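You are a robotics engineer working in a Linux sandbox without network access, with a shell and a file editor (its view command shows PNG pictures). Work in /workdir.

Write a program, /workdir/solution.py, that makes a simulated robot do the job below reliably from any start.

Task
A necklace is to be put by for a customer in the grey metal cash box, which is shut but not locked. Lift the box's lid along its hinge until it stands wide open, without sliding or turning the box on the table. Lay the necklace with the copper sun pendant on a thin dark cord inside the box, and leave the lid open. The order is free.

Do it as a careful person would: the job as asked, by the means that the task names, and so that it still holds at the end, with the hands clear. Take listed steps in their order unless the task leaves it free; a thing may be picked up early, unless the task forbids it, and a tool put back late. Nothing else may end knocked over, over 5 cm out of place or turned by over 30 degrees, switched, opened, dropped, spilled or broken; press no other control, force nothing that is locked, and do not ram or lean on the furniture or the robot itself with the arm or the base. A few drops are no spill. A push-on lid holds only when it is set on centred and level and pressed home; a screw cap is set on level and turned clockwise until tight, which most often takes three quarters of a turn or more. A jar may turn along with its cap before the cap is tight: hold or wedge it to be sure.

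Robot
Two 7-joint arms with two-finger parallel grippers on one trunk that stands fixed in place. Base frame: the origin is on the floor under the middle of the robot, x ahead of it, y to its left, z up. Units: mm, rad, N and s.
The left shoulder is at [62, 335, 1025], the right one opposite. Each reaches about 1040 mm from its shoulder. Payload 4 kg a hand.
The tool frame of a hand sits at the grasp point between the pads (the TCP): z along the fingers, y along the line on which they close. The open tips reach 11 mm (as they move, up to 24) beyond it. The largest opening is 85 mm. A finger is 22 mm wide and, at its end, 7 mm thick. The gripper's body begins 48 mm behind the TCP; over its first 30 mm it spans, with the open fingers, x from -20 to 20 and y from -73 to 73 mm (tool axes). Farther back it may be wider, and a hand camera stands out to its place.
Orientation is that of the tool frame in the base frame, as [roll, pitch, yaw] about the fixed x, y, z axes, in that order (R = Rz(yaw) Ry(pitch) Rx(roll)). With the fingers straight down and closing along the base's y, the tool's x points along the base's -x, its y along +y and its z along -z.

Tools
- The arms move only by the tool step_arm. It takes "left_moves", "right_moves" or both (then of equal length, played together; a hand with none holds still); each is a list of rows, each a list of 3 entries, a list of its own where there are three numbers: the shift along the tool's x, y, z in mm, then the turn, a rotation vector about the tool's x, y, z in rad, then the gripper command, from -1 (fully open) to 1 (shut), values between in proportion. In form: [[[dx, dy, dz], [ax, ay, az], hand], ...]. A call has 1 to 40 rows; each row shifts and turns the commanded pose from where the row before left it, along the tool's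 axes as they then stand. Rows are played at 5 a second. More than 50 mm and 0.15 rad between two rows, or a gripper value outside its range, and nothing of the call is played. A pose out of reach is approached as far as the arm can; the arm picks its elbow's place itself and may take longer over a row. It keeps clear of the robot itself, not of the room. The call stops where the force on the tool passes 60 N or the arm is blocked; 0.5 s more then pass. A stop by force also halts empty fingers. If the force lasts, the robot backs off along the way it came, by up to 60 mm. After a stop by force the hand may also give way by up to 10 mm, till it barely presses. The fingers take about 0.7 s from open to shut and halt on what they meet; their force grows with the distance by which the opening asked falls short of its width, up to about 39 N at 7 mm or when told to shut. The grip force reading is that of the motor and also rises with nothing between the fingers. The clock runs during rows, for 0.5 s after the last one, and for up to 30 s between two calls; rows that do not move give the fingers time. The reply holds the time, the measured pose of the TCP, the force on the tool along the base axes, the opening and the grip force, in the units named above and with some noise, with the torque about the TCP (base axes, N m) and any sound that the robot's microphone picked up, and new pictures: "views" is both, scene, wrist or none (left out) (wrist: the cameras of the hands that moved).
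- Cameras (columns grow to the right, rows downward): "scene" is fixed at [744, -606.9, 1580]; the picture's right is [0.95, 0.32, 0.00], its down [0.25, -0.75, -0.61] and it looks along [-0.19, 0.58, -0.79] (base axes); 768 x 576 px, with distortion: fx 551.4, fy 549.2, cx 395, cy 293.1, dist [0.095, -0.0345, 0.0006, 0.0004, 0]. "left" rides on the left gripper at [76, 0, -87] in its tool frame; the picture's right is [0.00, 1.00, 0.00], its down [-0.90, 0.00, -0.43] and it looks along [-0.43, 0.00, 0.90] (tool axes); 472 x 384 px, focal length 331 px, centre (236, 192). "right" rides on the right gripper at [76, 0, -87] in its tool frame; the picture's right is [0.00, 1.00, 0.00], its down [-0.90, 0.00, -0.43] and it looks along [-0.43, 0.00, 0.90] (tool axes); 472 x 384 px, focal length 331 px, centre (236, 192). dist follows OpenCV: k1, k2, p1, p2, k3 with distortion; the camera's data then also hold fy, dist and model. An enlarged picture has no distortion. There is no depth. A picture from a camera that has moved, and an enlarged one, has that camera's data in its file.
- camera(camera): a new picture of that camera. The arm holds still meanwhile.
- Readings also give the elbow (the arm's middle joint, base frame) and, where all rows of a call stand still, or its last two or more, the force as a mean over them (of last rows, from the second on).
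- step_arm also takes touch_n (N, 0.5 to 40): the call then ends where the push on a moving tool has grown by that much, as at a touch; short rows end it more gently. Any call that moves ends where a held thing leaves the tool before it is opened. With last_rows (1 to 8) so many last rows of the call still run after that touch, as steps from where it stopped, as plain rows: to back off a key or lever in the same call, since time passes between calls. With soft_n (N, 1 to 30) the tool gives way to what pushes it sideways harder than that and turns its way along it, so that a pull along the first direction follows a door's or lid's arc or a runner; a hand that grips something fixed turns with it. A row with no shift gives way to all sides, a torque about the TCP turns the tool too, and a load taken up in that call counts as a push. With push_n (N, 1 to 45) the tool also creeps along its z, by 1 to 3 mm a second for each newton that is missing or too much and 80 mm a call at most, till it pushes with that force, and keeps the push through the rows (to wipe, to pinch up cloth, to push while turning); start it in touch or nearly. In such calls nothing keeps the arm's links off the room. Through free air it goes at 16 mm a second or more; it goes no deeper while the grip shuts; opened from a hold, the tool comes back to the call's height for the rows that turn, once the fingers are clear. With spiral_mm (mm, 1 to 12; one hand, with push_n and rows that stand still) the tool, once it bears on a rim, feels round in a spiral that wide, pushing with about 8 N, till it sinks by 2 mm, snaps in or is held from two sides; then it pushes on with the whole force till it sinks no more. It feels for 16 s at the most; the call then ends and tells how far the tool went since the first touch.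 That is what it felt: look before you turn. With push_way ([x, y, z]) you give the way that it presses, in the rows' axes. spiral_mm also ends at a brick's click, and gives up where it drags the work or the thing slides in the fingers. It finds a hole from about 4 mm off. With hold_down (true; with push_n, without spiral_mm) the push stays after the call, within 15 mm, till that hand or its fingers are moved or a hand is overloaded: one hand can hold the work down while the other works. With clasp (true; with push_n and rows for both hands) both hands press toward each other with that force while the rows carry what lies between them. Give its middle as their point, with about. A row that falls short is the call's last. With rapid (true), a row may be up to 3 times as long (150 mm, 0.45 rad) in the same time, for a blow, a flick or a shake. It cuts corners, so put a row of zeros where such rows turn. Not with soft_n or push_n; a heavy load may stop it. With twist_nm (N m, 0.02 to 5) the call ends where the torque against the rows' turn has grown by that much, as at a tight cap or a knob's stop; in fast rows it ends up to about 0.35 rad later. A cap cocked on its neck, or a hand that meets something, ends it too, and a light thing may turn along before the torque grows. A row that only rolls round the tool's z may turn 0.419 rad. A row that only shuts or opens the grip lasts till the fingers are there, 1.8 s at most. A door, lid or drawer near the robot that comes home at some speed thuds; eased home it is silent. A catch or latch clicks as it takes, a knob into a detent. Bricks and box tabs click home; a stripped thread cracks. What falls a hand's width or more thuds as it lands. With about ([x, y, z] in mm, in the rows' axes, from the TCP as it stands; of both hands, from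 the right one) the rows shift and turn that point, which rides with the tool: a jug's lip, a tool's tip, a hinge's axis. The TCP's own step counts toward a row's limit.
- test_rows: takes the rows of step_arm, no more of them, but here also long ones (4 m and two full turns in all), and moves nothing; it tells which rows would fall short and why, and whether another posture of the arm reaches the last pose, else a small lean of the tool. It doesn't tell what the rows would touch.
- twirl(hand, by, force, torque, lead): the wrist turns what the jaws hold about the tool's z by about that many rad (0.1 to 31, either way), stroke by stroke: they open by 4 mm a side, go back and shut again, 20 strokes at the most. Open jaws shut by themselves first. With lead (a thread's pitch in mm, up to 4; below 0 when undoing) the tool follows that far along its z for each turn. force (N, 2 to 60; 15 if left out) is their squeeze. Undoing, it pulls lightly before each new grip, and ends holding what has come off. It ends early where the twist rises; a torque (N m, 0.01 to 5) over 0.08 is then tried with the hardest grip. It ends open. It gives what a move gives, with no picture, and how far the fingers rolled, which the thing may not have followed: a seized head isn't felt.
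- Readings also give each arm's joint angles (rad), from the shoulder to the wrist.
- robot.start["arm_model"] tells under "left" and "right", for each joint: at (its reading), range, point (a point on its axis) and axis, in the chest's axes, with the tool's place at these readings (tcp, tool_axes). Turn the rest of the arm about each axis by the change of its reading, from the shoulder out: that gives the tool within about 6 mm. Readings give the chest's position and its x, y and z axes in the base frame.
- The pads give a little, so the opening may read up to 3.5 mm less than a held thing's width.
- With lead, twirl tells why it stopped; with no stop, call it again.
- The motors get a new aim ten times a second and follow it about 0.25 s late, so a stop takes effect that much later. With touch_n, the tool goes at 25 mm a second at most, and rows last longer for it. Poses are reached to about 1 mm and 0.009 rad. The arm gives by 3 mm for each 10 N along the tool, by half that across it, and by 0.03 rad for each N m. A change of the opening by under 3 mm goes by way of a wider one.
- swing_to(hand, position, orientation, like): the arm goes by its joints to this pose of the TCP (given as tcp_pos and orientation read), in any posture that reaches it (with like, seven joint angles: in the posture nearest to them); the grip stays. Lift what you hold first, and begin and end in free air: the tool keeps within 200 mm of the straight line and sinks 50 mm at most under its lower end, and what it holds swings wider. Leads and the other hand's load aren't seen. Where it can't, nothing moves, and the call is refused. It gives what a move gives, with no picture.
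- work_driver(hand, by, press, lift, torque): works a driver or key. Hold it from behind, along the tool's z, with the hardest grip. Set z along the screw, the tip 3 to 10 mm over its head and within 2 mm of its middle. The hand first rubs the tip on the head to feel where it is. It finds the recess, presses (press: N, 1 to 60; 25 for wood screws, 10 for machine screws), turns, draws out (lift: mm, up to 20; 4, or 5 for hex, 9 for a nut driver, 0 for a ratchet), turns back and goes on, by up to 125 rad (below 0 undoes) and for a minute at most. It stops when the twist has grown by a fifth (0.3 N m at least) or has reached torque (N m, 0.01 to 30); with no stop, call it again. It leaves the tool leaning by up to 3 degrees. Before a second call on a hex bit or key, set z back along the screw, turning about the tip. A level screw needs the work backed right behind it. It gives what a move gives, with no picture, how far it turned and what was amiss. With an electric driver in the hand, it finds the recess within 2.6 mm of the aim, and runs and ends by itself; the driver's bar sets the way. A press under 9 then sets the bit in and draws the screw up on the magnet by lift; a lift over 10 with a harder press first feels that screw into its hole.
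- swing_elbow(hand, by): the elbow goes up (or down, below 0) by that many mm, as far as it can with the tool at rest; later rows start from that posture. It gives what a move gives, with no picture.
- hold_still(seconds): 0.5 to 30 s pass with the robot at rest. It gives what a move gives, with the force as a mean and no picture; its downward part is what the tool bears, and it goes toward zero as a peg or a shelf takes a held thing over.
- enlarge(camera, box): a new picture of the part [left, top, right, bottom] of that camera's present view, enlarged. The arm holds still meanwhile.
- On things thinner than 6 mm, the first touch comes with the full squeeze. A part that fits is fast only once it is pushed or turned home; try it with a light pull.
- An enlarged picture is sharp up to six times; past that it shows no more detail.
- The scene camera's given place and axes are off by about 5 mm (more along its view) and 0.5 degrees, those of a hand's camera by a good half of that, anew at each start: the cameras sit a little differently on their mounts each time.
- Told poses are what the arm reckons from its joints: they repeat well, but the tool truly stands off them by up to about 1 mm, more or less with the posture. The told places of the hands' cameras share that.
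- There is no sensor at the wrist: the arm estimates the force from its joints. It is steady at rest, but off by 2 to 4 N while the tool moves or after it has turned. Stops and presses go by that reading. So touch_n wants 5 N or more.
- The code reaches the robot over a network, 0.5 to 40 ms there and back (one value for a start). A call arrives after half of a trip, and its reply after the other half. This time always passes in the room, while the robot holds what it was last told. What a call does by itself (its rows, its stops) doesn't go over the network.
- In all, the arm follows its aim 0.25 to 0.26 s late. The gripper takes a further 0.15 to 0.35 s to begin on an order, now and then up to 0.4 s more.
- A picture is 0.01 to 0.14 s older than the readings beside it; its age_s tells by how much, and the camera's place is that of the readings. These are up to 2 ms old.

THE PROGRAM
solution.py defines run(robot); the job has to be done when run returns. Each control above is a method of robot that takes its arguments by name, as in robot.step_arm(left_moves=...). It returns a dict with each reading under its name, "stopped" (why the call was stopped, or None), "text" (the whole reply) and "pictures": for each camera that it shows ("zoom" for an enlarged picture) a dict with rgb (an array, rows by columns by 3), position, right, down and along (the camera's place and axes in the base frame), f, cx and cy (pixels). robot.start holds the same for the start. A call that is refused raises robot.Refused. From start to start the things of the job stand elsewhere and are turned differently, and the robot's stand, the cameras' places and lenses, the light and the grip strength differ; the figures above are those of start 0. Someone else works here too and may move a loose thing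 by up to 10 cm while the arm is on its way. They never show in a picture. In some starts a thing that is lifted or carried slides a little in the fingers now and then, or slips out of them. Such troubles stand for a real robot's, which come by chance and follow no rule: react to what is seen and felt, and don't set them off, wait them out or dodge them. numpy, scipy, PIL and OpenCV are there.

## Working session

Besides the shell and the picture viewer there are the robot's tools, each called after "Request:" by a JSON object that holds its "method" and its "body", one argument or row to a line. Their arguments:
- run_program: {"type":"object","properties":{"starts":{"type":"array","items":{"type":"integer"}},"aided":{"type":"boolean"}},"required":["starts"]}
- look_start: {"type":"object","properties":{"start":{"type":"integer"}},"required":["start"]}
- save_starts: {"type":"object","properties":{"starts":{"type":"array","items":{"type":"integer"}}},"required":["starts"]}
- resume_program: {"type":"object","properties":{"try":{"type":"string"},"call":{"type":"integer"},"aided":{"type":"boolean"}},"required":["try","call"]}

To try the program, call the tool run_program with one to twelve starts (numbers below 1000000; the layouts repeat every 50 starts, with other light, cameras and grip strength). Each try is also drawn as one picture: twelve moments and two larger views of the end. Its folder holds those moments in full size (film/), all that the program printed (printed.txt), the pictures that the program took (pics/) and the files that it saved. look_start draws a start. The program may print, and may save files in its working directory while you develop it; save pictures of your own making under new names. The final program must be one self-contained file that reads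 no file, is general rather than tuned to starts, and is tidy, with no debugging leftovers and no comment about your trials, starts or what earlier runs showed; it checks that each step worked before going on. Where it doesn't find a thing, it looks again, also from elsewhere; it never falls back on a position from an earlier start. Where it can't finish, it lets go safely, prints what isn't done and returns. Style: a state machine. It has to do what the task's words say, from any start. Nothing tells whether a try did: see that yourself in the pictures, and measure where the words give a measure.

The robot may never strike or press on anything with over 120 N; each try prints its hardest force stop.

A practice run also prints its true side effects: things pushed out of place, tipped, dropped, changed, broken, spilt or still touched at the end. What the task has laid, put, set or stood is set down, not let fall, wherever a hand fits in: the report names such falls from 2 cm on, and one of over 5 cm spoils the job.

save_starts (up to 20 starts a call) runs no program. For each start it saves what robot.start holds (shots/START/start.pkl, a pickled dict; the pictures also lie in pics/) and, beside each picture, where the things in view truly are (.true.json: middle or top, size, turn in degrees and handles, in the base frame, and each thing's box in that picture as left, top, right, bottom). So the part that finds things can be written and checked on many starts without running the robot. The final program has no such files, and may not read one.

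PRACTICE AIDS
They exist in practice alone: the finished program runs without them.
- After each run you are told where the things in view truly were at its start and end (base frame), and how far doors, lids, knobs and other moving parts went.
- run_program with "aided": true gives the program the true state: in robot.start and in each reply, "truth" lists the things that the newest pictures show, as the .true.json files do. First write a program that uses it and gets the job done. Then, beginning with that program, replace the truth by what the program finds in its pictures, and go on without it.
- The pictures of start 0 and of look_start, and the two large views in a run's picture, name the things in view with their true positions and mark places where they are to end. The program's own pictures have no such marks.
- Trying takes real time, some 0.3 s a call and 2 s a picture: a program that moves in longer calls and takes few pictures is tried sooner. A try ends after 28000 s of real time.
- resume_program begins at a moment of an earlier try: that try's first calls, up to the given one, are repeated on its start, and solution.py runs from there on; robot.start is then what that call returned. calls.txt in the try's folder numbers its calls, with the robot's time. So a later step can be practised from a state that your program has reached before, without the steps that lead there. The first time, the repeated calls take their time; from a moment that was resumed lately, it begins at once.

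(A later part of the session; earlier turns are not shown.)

Request:
{"method": "run_program", "body": {
  "starts": [410019,420001,430013,440026,450031,460002,470015,480022,490029,500037]
}}

```text
start 410019: the program ran to its end; ended at 141 s after 82 calls; force stops 0; side effects: none; picture: runs/073_start410019/film.png
truly, at the start (base frame, mm): lid of the cash box middle [624.0, -358.0, 828.0], turned to -0.0 degrees (shut 0.0, open 100.0); copper sun necklace middle [691.0, 284.0, 753.0], turned -90.0 degrees; cash box middle [620.0, -358.0, 777.0], turned -93.0 degrees; turquoise shell pendant middle [580.0, 82.0, 757.0], turned -90.0 degrees; malachite sun pendant middle [585.0, 28.0, 758.0], turned -90.0 degrees; cash box key middle [553.0, -361.0, 785.0], turned to 90.0 degrees (shut 0.0, open 90.0); dolphin charm middle [586.0, 103.0, 756.0], turned -90.0 degrees; drop charm middle [577.0, 113.0, 756.0], turned -90.0 degrees; shell charm middle [602.0, 98.0, 756.0], turned -90.0 degrees; copper sun charm middle [616.0, 86.0, 758.0], turned -90.0 degrees; green stone pendant middle [581.0, 135.0, 759.0], turned -90.0 degrees; seahorse charm middle [609.0, 108.0, 758.0], turned -90.0 degrees; fish bead middle [626.0, 62.0, 757.0], turned -90.0 degrees; linen liner middle [602.0, 100.0, 753.0], turned -90.0 degrees; linen liner middle [602.0, -2.0, 754.0], turned -90.0 degrees; lapis sun pendant middle [585.0, -27.0, 758.0], turned -90.0 degrees
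truly, at the end (base frame, mm): lid of the cash box middle [736.0, -365.0, 878.0], turned to 100.0 degrees (shut 0.0, open 100.0); copper sun necklace middle [605.0, -365.0, 757.0], turned -22.0 degrees; open cash box top [625.0, -358.0, 753.0], turned -93.0 degrees; cash box middle [621.0, -358.0, 777.0], turned -93.0 degrees; cash box key middle [553.0, -361.0, 785.0], turned to 90.0 degrees (shut 0.0, open 90.0); oval hoop earring middle [688.0, 328.0, 752.0], turned -90.0 degrees; oval hoop earring middle [691.0, 309.0, 752.0], turned -90.0 degrees; large hoop earring middle [690.0, 363.0, 751.0], turned -90.0 degrees; wire heart earring middle [634.0, 318.0, 753.0], turned -90.0 degrees; wire heart earring middle [633.0, 353.0, 752.0], turned -90.0 degrees; rose quartz earring middle [643.0, 405.0, 754.0], turned -90.0 degrees; jasper copper ring middle [690.0, 226.0, 757.0], turned -90.0 degrees; carnelian copper ring middle [738.0, 213.0, 766.0], turned -91.0 degrees; narrow plain copper ring middle [751.0, 233.0, 760.0], turned -90.0 degrees; wide plain copper ring middle [677.0, 201.0, 765.0], turned -90.0 degrees; beaded ring earring middle [584.0, 328.0, 752.0], turned -90.0 degrees
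truly, parts that move: lid of the cash box turns from 0 (shut) to 100 (open) degrees: -0 at the start, -0 to 100 on the way, 100 at the end; cash box key turns from 0 (shut) to 90 (open) degrees: 90 at the start, 90 to 90 on the way, 90 at the end

start 420001: the program ran to its end; ended at 130 s after 84 calls; force stops 0; side effects: none; picture: runs/073_start420001/film.png
truly, at the start (base frame, mm): lid of the cash box middle [633.0, -314.0, 828.0], turned to -0.0 degrees (shut 0.0, open 100.0); copper sun necklace middle [691.0, 234.0, 753.0], turned -90.0 degrees; cash box middle [630.0, -315.0, 777.0], turned -74.0 degrees; cash box key middle [567.0, -341.0, 785.0], turned to 90.0 degrees (shut 0.0, open 90.0); turquoise shell pendant middle [580.0, 32.0, 757.0], turned -90.0 degrees; drop charm middle [577.0, 63.0, 756.0], turned -90.0 degrees; green stone pendant middle [581.0, 85.0, 759.0], turned -90.0 degrees; dolphin charm middle [586.0, 53.0, 756.0], turned -90.0 degrees; malachite sun pendant middle [585.0, -22.0, 758.0], turned -90.0 degrees; malachite stone charm middle [595.0, 17.0, 757.0], turned -90.0 degrees; shell charm middle [602.0, 48.0, 756.0], turned -90.0 degrees; linen liner middle [602.0, 50.0, 753.0], turned -90.0 degrees; seahorse charm middle [609.0, 58.0, 758.0], turned -90.0 degrees; lapis sun pendant middle [585.0, -77.0, 758.0], turned -90.0 degrees; copper sun charm middle [616.0, 35.0, 758.0], turned -90.0 degrees; copper bangle middle [597.0, 150.0, 756.0], turned -90.0 degrees
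truly, at the end (base frame, mm): lid of the cash box middle [741.0, -283.0, 878.0], turned to 100.0 degrees (shut 0.0, open 100.0); copper sun necklace middle [630.0, -296.0, 757.0], turned -126.0 degrees; open cash box top [634.0, -314.0, 753.0], turned -74.0 degrees; cash box middle [630.0, -315.0, 777.0], turned -74.0 degrees; cash box key middle [567.0, -341.0, 785.0], turned to 90.0 degrees (shut 0.0, open 90.0); large hoop earring middle [692.0, 337.0, 751.0], turned -90.0 degrees; large hoop earring middle [690.0, 313.0, 751.0], turned -90.0 degrees; thick hoop earring middle [719.0, 330.0, 752.0], turned -90.0 degrees; rose quartz earring middle [643.0, 355.0, 754.0], turned -90.0 degrees; thick hoop earring middle [726.0, 310.0, 752.0], turned -90.0 degrees; round hoop earring middle [746.0, 325.0, 752.0], turned -90.0 degrees; oval hoop earring middle [688.0, 278.0, 752.0], turned -90.0 degrees; wire heart earring middle [700.0, 395.0, 752.0], turned -90.0 degrees; wire heart earring middle [633.0, 303.0, 752.0], turned -90.0 degrees; oblong hoop earring middle [723.0, 279.0, 751.0], turned -90.0 degrees; round hoop earring middle [751.0, 308.0, 752.0], turned -90.0 degrees
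truly, parts that move: lid of the cash box turns from 0 (shut) to 100 (open) degrees: -0 at the start, -0 to 100 on the way, 100 at the end; cash box key turns from 0 (shut) to 90 (open) degrees: 90 at the start, 90 to 90 on the way, 90 at the end

start 430013: the program ran to its end; ended at 169 s after 87 calls; force stops 0; side effects: none; picture: runs/073_start430013/film.png
truly, at the start (base frame, mm): lid of the cash box middle [747.0, -358.0, 828.0], turned to -0.0 degrees (shut 0.0, open 100.0); copper sun necklace middle [791.0, 284.0, 753.0], turned -90.0 degrees; cash box middle [744.0, -360.0, 777.0], turned -58.0 degrees; malachite sun pendant middle [685.0, 28.0, 758.0], turned -90.0 degrees; turquoise shell pendant middle [680.0, 82.0, 757.0], turned -90.0 degrees; lapis sun pendant middle [685.0, -27.0, 758.0], turned -90.0 degrees; drop charm middle [677.0, 113.0, 756.0], turned -90.0 degrees; linen liner middle [702.0, -2.0, 754.0], turned -90.0 degrees; dolphin charm middle [686.0, 103.0, 756.0], turned -90.0 degrees; green stone pendant middle [681.0, 135.0, 759.0], turned -90.0 degrees; shell charm middle [702.0, 98.0, 756.0], turned -90.0 degrees; linen liner middle [702.0, 100.0, 753.0], turned -90.0 degrees; garnet sun pendant middle [725.0, 0.0, 758.0], turned -90.0 degrees; fish bead middle [726.0, 62.0, 757.0], turned -90.0 degrees; copper sun charm middle [716.0, 85.0, 758.0], turned -90.0 degrees; seahorse charm middle [709.0, 108.0, 758.0], turned -90.0 degrees
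truly, at the end (base frame, mm): lid of the cash box middle [843.0, -298.0, 878.0], turned to 100.0 degrees (shut 0.0, open 100.0); copper sun necklace middle [732.0, -352.0, 757.0], turned -117.0 degrees; open cash box top [749.0, -357.0, 753.0], turned -58.0 degrees; cash box middle [745.0, -359.0, 777.0], turned -58.0 degrees; cash box key middle [691.0, -401.0, 785.0], turned to 90.0 degrees (shut 0.0, open 90.0); beaded ring earring middle [684.0, 328.0, 752.0], turned -90.0 degrees; beaded ring earring middle [683.0, 355.0, 752.0], turned -90.0 degrees; wire heart earring middle [734.0, 318.0, 753.0], turned -90.0 degrees; wire heart earring middle [733.0, 353.0, 752.0], turned -90.0 degrees; fluted hoop earring middle [686.0, 410.0, 751.0], turned -90.0 degrees; rose quartz earring middle [743.0, 405.0, 754.0], turned -90.0 degrees; oval hoop earring middle [788.0, 328.0, 752.0], turned -90.0 degrees; oval hoop earring middle [791.0, 309.0, 752.0], turned -90.0 degrees; large hoop earring middle [791.0, 363.0, 751.0], turned -90.0 degrees; fluted hoop earring middle [688.0, 441.0, 751.0], turned -90.0 degrees; large hoop earring middle [792.0, 387.0, 751.0], turned -90.0 degrees
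truly, parts that move: lid of the cash box turns from 0 (shut) to 100 (open) degrees: -0 at the start, -0 to 100 on the way, 100 at the end; cash box key turns from 0 (shut) to 90 (open) degrees: 90 at the start, 90 to 90 on the way, 90 at the end

start 440026: the program ran to its end; ended at 146 s after 83 calls; force stops 0; side effects: none; picture: runs/073_start440026/film.png
truly, at the start (base frame, mm): lid of the cash box middle [658.0, -301.0, 828.0], turned to -0.0 degrees (shut 0.0, open 100.0); copper sun necklace middle [741.0, 284.0, 753.0], turned -90.0 degrees; cash box middle [654.0, -301.0, 777.0], turned -91.0 degrees; cash box key middle [587.0, -306.0, 785.0], turned to 90.0 degrees (shut 0.0, open 90.0); turquoise shell pendant middle [630.0, 82.0, 757.0], turned -90.0 degrees; drop charm middle [627.0, 113.0, 756.0], turned -90.0 degrees; green stone pendant middle [631.0, 135.0, 759.0], turned -90.0 degrees; dolphin charm middle [636.0, 103.0, 756.0], turned -90.0 degrees; malachite sun pendant middle [635.0, 28.0, 758.0], turned -90.0 degrees; shell charm middle [652.0, 98.0, 756.0], turned -90.0 degrees; linen liner middle [652.0, 100.0, 753.0], turned -90.0 degrees; seahorse charm middle [659.0, 108.0, 758.0], turned -90.0 degrees; lapis sun pendant middle [635.0, -27.0, 758.0], turned -90.0 degrees; copper sun charm middle [666.0, 86.0, 758.0], turned -90.0 degrees; linen liner middle [652.0, -2.0, 754.0], turned -90.0 degrees; lapis pendant middle [672.0, 132.0, 758.0], turned -90.0 degrees
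truly, at the end (base frame, mm): lid of the cash box middle [771.0, -303.0, 878.0], turned to 100.0 degrees (shut 0.0, open 100.0); copper sun necklace middle [627.0, -307.0, 757.0], turned -13.0 degrees; open cash box top [660.0, -301.0, 753.0], turned -91.0 degrees; cash box middle [655.0, -301.0, 777.0], turned -91.0 degrees; cash box key middle [588.0, -307.0, 785.0], turned to 90.0 degrees (shut 0.0, open 90.0); wire heart earring middle [684.0, 318.0, 753.0], turned -90.0 degrees; wire heart earring middle [683.0, 353.0, 752.0], turned -90.0 degrees; oval hoop earring middle [738.0, 328.0, 752.0], turned -90.0 degrees; beaded ring earring middle [634.0, 328.0, 752.0], turned -90.0 degrees; rose quartz earring middle [693.0, 405.0, 754.0], turned -90.0 degrees; oval hoop earring middle [741.0, 309.0, 752.0], turned -90.0 degrees; beaded ring earring middle [633.0, 355.0, 752.0], turned -90.0 degrees; large hoop earring middle [740.0, 363.0, 751.0], turned -90.0 degrees; large hoop earring middle [742.0, 387.0, 751.0], turned -90.0 degrees; oblong hoop earring middle [773.0, 329.0, 751.0], turned -90.0 degrees; thick hoop earring middle [776.0, 360.0, 752.0], turned -90.0 degrees
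truly, parts that move: lid of the cash box turns from 0 (shut) to 100 (open) degrees: -0 at the start, -0 to 100 on the way, 100 at the end; cash box key turns from 0 (shut) to 90 (open) degrees: 90 at the start, 90 to 90 on the way, 90 at the end

start 450031: the program ran to its end; ended at 143 s after 88 calls; force stops 0; side effects: none; picture: runs/073_start450031/film.png
truly, at the start (base frame, mm): lid of the cash box middle [713.0, -298.0, 828.0], turned to -0.0 degrees (shut 0.0, open 100.0); copper sun necklace middle [741.0, 334.0, 753.0], turned -90.0 degrees; cash box middle [709.0, -298.0, 777.0], turned -89.0 degrees; cash box key middle [642.0, -306.0, 785.0], turned to 90.0 degrees (shut 0.0, open 90.0); turquoise shell pendant middle [630.0, 132.0, 757.0], turned -90.0 degrees; malachite sun pendant middle [635.0, 78.0, 758.0], turned -90.0 degrees; drop charm middle [627.0, 163.0, 756.0], turned -90.0 degrees; dolphin charm middle [636.0, 153.0, 756.0], turned -90.0 degrees; green stone pendant middle [631.0, 185.0, 759.0], turned -90.0 degrees; lapis sun pendant middle [635.0, 23.0, 758.0], turned -90.0 degrees; shell charm middle [652.0, 148.0, 756.0], turned -90.0 degrees; linen liner middle [652.0, 150.0, 753.0], turned -90.0 degrees; linen liner middle [652.0, 48.0, 754.0], turned -90.0 degrees; seahorse charm middle [659.0, 158.0, 758.0], turned -90.0 degrees; copper sun charm middle [666.0, 135.0, 758.0], turned -90.0 degrees; fish bead middle [676.0, 112.0, 757.0], turned -90.0 degrees
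truly, at the end (base frame, mm): lid of the cash box middle [826.0, -296.0, 878.0], turned to 100.0 degrees (shut 0.0, open 100.0); copper sun necklace middle [685.0, -304.0, 757.0], turned -12.0 degrees; open cash box top [715.0, -298.0, 753.0], turned -89.0 degrees; cash box middle [710.0, -298.0, 777.0], turned -89.0 degrees; cash box key middle [643.0, -306.0, 785.0], turned to 90.0 degrees (shut 0.0, open 90.0); wire heart earring middle [684.0, 368.0, 753.0], turned -90.0 degrees; wide plain copper ring middle [727.0, 251.0, 765.0], turned -90.0 degrees; jasper copper ring middle [740.0, 275.0, 757.0], turned -90.0 degrees; oval hoop earring middle [741.0, 359.0, 752.0], turned -90.0 degrees; oval hoop earring middle [738.0, 378.0, 752.0], turned -90.0 degrees; wire heart earring middle [683.0, 403.0, 752.0], turned -90.0 degrees; beaded ring earring middle [634.0, 378.0, 752.0], turned -90.0 degrees; copper bangle middle [647.0, 250.0, 756.0], turned -90.0 degrees; carnelian copper ring middle [788.0, 263.0, 766.0], turned -91.0 degrees; linen liner middle [652.0, 252.0, 754.0], turned -90.0 degrees; amethyst copper ring middle [747.0, 248.0, 757.0], turned -90.0 degrees
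truly, parts that move: lid of the cash box turns from 0 (shut) to 100 (open) degrees: -0 at the start, -0 to 100 on the way, 100 at the end; cash box key turns from 0 (shut) to 90 (open) degrees: 90 at the start, 90 to 90 on the way, 90 at the end

start 460002: the program ran to its end; ended at 132 s after 83 calls; force stops 0; side effects: none; picture: runs/073_start460002/film.png
truly, at the start (base frame, mm): lid of the cash box middle [663.0, -379.0, 828.0], turned to -0.0 degrees (shut 0.0, open 100.0); copper sun necklace middle [741.0, 234.0, 753.0], turned -90.0 degrees; cash box middle [667.0, -379.0, 777.0], turned 84.0 degrees; cash box key middle [734.0, -379.0, 785.0], turned to 90.0 degrees (shut 0.0, open 90.0); turquoise shell pendant middle [630.0, 32.0, 757.0], turned -90.0 degrees; malachite sun pendant middle [635.0, -22.0, 758.0], turned -90.0 degrees
truly, at the end (base frame, mm): lid of the cash box middle [550.0, -367.0, 878.0], turned to 100.0 degrees (shut 0.0, open 100.0); copper sun necklace middle [631.0, -385.0, 757.0], turned -21.0 degrees; open cash box top [660.0, -378.0, 753.0], turned 84.0 degrees; cash box middle [665.0, -379.0, 777.0], turned 84.0 degrees; cash box key middle [733.0, -379.0, 785.0], turned to 90.0 degrees (shut 0.0, open 90.0); rose quartz earring middle [693.0, 355.0, 754.0], turned -90.0 degrees; wire heart earring middle [683.0, 303.0, 752.0], turned -90.0 degrees; large hoop earring middle [742.0, 337.0, 751.0], turned -90.0 degrees; large hoop earring middle [740.0, 313.0, 751.0], turned -90.0 degrees; wire heart earring middle [684.0, 268.0, 753.0], turned -90.0 degrees; rose quartz earring middle [686.0, 409.0, 754.0], turned -90.0 degrees; fluted hoop earring middle [636.0, 360.0, 751.0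], turned -90.0 degrees; beaded ring earring middle [633.0, 305.0, 752.0], turned -90.0 degrees; oval hoop earring middle [738.0, 278.0, 752.0], turned -90.0 degrees; thick hoop earring middle [769.0, 330.0, 752.0], turned -90.0 degrees; beaded ring earring middle [634.0, 278.0, 752.0], turned -90.0 degrees
truly, parts that move: lid of the cash box turns from 0 (shut) to 100 (open) degrees: -0 at the start, -0 to 100 on the way, 100 at the end; cash box key turns from 0 (shut) to 90 (open) degrees: 90 at the start, 90 to 90 on the way, 90 at the end

start 470015: the program ran to its end; ended at 152 s after 85 calls; force stops 0; side effects: none; picture: runs/073_start470015/film.png
truly, at the start (base frame, mm): lid of the cash box middle [713.0, -359.0, 828.0], turned to -0.0 degrees (shut 0.0, open 100.0); copper sun necklace middle [791.0, 284.0, 753.0], turned -90.0 degrees; cash box middle [709.0, -359.0, 777.0], turned -88.0 degrees; cash box key middle [642.0, -369.0, 785.0], turned to 90.0 degrees (shut 0.0, open 90.0)
truly, at the end (base frame, mm): lid of the cash box middle [826.0, -355.0, 878.0], turned to 100.0 degrees (shut 0.0, open 100.0); copper sun necklace middle [697.0, -352.0, 757.0], turned -147.0 degrees; open cash box top [715.0, -359.0, 753.0], turned -88.0 degrees; cash box middle [710.0, -359.0, 777.0], turned -88.0 degrees; cash box key middle [643.0, -369.0, 785.0], turned to 90.0 degrees (shut 0.0, open 90.0); beaded ring earring middle [684.0, 328.0, 752.0], turned -90.0 degrees; beaded ring earring middle [683.0, 355.0, 752.0], turned -90.0 degrees; wire heart earring middle [734.0, 318.0, 753.0], turned -90.0 degrees; wire heart earring middle [733.0, 353.0, 752.0], turned -90.0 degrees; rose quartz earring middle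 [743.0, 405.0, 754.0], turned -90.0 degrees; fluted hoop earring middle [686.0, 410.0, 751.0], turned -90.0 degrees; oval hoop earring middle [788.0, 328.0, 752.0], turned -90.0 degrees; oval hoop earring middle [791.0, 309.0, 752.0], turned -90.0 degrees; large hoop earring middle [791.0, 363.0, 751.0], turned -90.0 degrees; fluted hoop earring middle [688.0, 441.0, 751.0], turned -90.0 degrees; large hoop earring middle [792.0, 387.0, 751.0], turned -90.0 degrees
truly, parts that move: lid of the cash box turns from 0 (shut) to 100 (open) degrees: -0 at the start, -0 to 100 on the way, 100 at the end; cash box key turns from 0 (shut) to 90 (open) degrees: 90 at the start, 90 to 90 on the way, 90 at the end

start 480022: the program ran to its end; ended at 137 s after 85 calls; force stops 0; side effects: none; picture: runs/073_start480022/film.png
truly, at the start (base frame, mm): lid of the cash box middle [689.0, -320.0, 828.0], turned to -0.0 degrees (shut 0.0, open 100.0); copper sun necklace middle [741.0, 284.0, 753.0], turned -90.0 degrees; cash box middle [688.0, -317.0, 777.0], turned -167.0 degrees; turquoise shell pendant middle [630.0, 82.0, 757.0], turned -90.0 degrees; drop charm middle [627.0, 113.0, 756.0], turned -90.0 degrees; green stone pendant middle [631.0, 135.0, 759.0], turned -90.0 degrees; malachite sun pendant middle [635.0, 28.0, 758.0], turned -90.0 degrees; dolphin charm middle [636.0, 103.0, 756.0], turned -90.0 degrees; shell charm middle [652.0, 98.0, 756.0], turned -90.0 degrees; linen liner middle [652.0, 100.0, 753.0], turned -90.0 degrees; lapis sun pendant middle [635.0, -27.0, 758.0], turned -90.0 degrees; seahorse charm middle [659.0, 108.0, 758.0], turned -90.0 degrees; copper sun charm middle [666.0, 85.0, 758.0], turned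 -90.0 degrees; linen liner middle [652.0, -2.0, 754.0], turned -90.0 degrees; fish bead middle [676.0, 62.0, 757.0], turned -90.0 degrees; lapis pendant middle [672.0, 132.0, 758.0], turned -90.0 degrees
truly, at the end (base frame, mm): lid of the cash box middle [713.0, -429.0, 878.0], turned to 100.0 degrees (shut 0.0, open 100.0); copper sun necklace middle [677.0, -299.0, 757.0], turned -88.0 degrees; open cash box top [688.0, -321.0, 753.0], turned -167.0 degrees; cash box middle [687.0, -316.0, 777.0], turned -167.0 degrees; cash box key middle [665.0, -252.0, 785.0], turned to 90.0 degrees (shut 0.0, open 90.0); wire heart earring middle [684.0, 318.0, 753.0], turned -90.0 degrees; wire heart earring middle [683.0, 353.0, 752.0], turned -90.0 degrees; oval hoop earring middle [738.0, 328.0, 752.0], turned -90.0 degrees; rose quartz earring middle [693.0, 405.0, 754.0], turned -90.0 degrees; beaded ring earring middle [634.0, 328.0, 752.0], turned -90.0 degrees; oval hoop earring middle [741.0, 309.0, 752.0], turned -90.0 degrees; large hoop earring middle [741.0, 363.0, 751.0], turned -90.0 degrees; beaded ring earring middle [633.0, 355.0, 752.0], turned -90.0 degrees; large hoop earring middle [742.0, 387.0, 751.0], turned -90.0 degrees; oblong hoop earring middle [773.0, 329.0, 751.0], turned -90.0 degrees; thick hoop earring middle [776.0, 360.0, 752.0], turned -90.0 degrees
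truly, parts that move: lid of the cash box turns from 0 (shut) to 100 (open) degrees: -0 at the start, -0 to 100 on the way, 100 at the end; cash box key turns from 0 (shut) to 90 (open) degrees: 90 at the start, 90 to 90 on the way, 90 at the end

start 490029: the program ran to its end; ended at 146 s after 85 calls; force stops 0; side effects: none; picture: runs/073_start490029/film.png
truly, at the start (base frame, mm): lid of the cash box middle [624.0, -407.0, 828.0], turned to -0.0 degrees (shut 0.0, open 100.0); copper sun necklace middle [691.0, 284.0, 753.0], turned -90.0 degrees; cash box middle [620.0, -407.0, 777.0], turned -84.0 degrees; cash box key middle [554.0, -422.0, 785.0], turned to 90.0 degrees (shut 0.0, open 90.0); lapis sun pendant middle [585.0, -27.0, 758.0], turned -90.0 degrees; malachite sun pendant middle [585.0, 28.0, 758.0], turned -90.0 degrees; linen liner middle [602.0, -2.0, 754.0], turned -90.0 degrees; garnet sun pendant middle [625.0, 0.0, 758.0], turned -90.0 degrees; turquoise shell pendant middle [580.0, 82.0, 757.0], turned -90.0 degrees; fish bead middle [626.0, 62.0, 757.0], turned -90.0 degrees; copper sun charm middle [616.0, 86.0, 758.0], turned -90.0 degrees; dolphin charm middle [586.0, 103.0, 756.0], turned -90.0 degrees; shell charm middle [602.0, 98.0, 756.0], turned -90.0 degrees; enamel charm middle [641.0, 78.0, 756.0], turned -90.0 degrees; drop charm middle [577.0, 113.0, 756.0], turned -90.0 degrees; linen liner middle [602.0, 100.0, 753.0], turned -90.0 degrees
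truly, at the end (base frame, mm): lid of the cash box middle [736.0, -395.0, 878.0], turned to 100.0 degrees (shut 0.0, open 100.0); copper sun necklace middle [620.0, -393.0, 757.0], turned -137.0 degrees; open cash box top [625.0, -407.0, 753.0], turned -84.0 degrees; cash box middle [621.0, -407.0, 777.0], turned -84.0 degrees; cash box key middle [555.0, -422.0, 785.0], turned to 90.0 degrees (shut 0.0, open 90.0); oval hoop earring middle [688.0, 328.0, 752.0], turned -90.0 degrees; oval hoop earring middle [691.0, 309.0, 752.0], turned -90.0 degrees; large hoop earring middle [690.0, 363.0, 751.0], turned -90.0 degrees; wire heart earring middle [634.0, 318.0, 753.0], turned -90.0 degrees; wire heart earring middle [633.0, 353.0, 752.0], turned -90.0 degrees; rose quartz earring middle [643.0, 405.0, 754.0], turned -90.0 degrees; jasper copper ring middle [690.0, 226.0, 757.0], turned -90.0 degrees; wide plain copper ring middle [677.0, 201.0, 765.0], turned -90.0 degrees; beaded ring earring middle [584.0, 328.0, 752.0], turned -90.0 degrees; moonstone silver ring middle [716.0, 211.0, 757.0], turned -90.0 degrees; beaded ring earring middle [583.0, 355.0, 752.0], turned -90.0 degrees
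truly, parts that move: lid of the cash box turns from 0 (shut) to 100 (open) degrees: -0 at the start, -0 to 100 on the way, 100 at the end; cash box key turns from 0 (shut) to 90 (open) degrees: 90 at the start, 90 to 90 on the way, 90 at the end

start 500037: the program ran to its end; ended at 152 s after 89 calls; force stops 0; side effects: none; picture: runs/073_start500037/film.png
truly, at the start (base frame, mm): lid of the cash box middle [689.0, -391.0, 828.0], turned to -0.0 degrees (shut 0.0, open 100.0); copper sun necklace middle [741.0, 234.0, 753.0], turned -90.0 degrees; cash box middle [692.0, -392.0, 777.0], turned 65.0 degrees; turquoise shell pendant middle [630.0, 32.0, 757.0], turned -90.0 degrees; malachite sun pendant middle [635.0, -22.0, 758.0], turned -90.0 degrees; drop charm middle [627.0, 63.0, 756.0], turned -90.0 degrees; dolphin charm middle [636.0, 53.0, 756.0], turned -90.0 degrees; green stone pendant middle [631.0, 85.0, 759.0], turned -90.0 degrees; shell charm middle [652.0, 48.0, 756.0], turned -90.0 degrees; linen liner middle [652.0, 50.0, 753.0], turned -90.0 degrees; seahorse charm middle [659.0, 58.0, 758.0], turned -90.0 degrees; copper sun charm middle [666.0, 35.0, 758.0], turned -90.0 degrees; lapis sun pendant middle [635.0, -77.0, 758.0], turned -90.0 degrees; fish bead middle [676.0, 12.0, 757.0], turned -90.0 degrees; linen liner middle [652.0, -52.0, 754.0], turned -90.0 degrees; lapis pendant middle [672.0, 82.0, 758.0], turned -90.0 degrees
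truly, at the end (base frame, mm): lid of the cash box middle [586.0, -342.0, 878.0], turned to 100.0 degrees (shut 0.0, open 100.0); copper sun necklace middle [673.0, -396.0, 757.0], turned -45.0 degrees; open cash box top [687.0, -389.0, 753.0], turned 65.0 degrees; cash box middle [691.0, -391.0, 777.0], turned 65.0 degrees; cash box key middle [755.0, -414.0, 785.0], turned to 90.0 degrees (shut 0.0, open 90.0); rose quartz earring middle [693.0, 355.0, 754.0], turned -90.0 degrees; wire heart earring middle [683.0, 303.0, 752.0], turned -90.0 degrees; large hoop earring middle [742.0, 337.0, 751.0], turned -90.0 degrees; large hoop earring middle [740.0, 313.0, 751.0], turned -90.0 degrees; wire heart earring middle [684.0, 268.0, 753.0], turned -90.0 degrees; rose quartz earring middle [686.0, 408.0, 754.0], turned -90.0 degrees; fluted hoop earring middle [636.0, 360.0, 751.0], turned -90.0 degrees; beaded ring earring middle [633.0, 305.0, 752.0], turned -90.0 degrees; oval hoop earring middle [738.0, 278.0, 752.0], turned -90.0 degrees; thick hoop earring middle [769.0, 330.0, 752.0], turned -90.0 degrees; fluted hoop earring middle [638.0, 391.0, 751.0], turned -90.0 degrees
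truly, parts that move: lid of the cash box turns from 0 (shut) to 100 (open) degrees: -0 at the start, -0 to 100 on the way, 100 at the end; cash box key turns from 0 (shut) to 90 (open) degrees: 90 at the start, 90 to 90 on the way, 90 at the end
```

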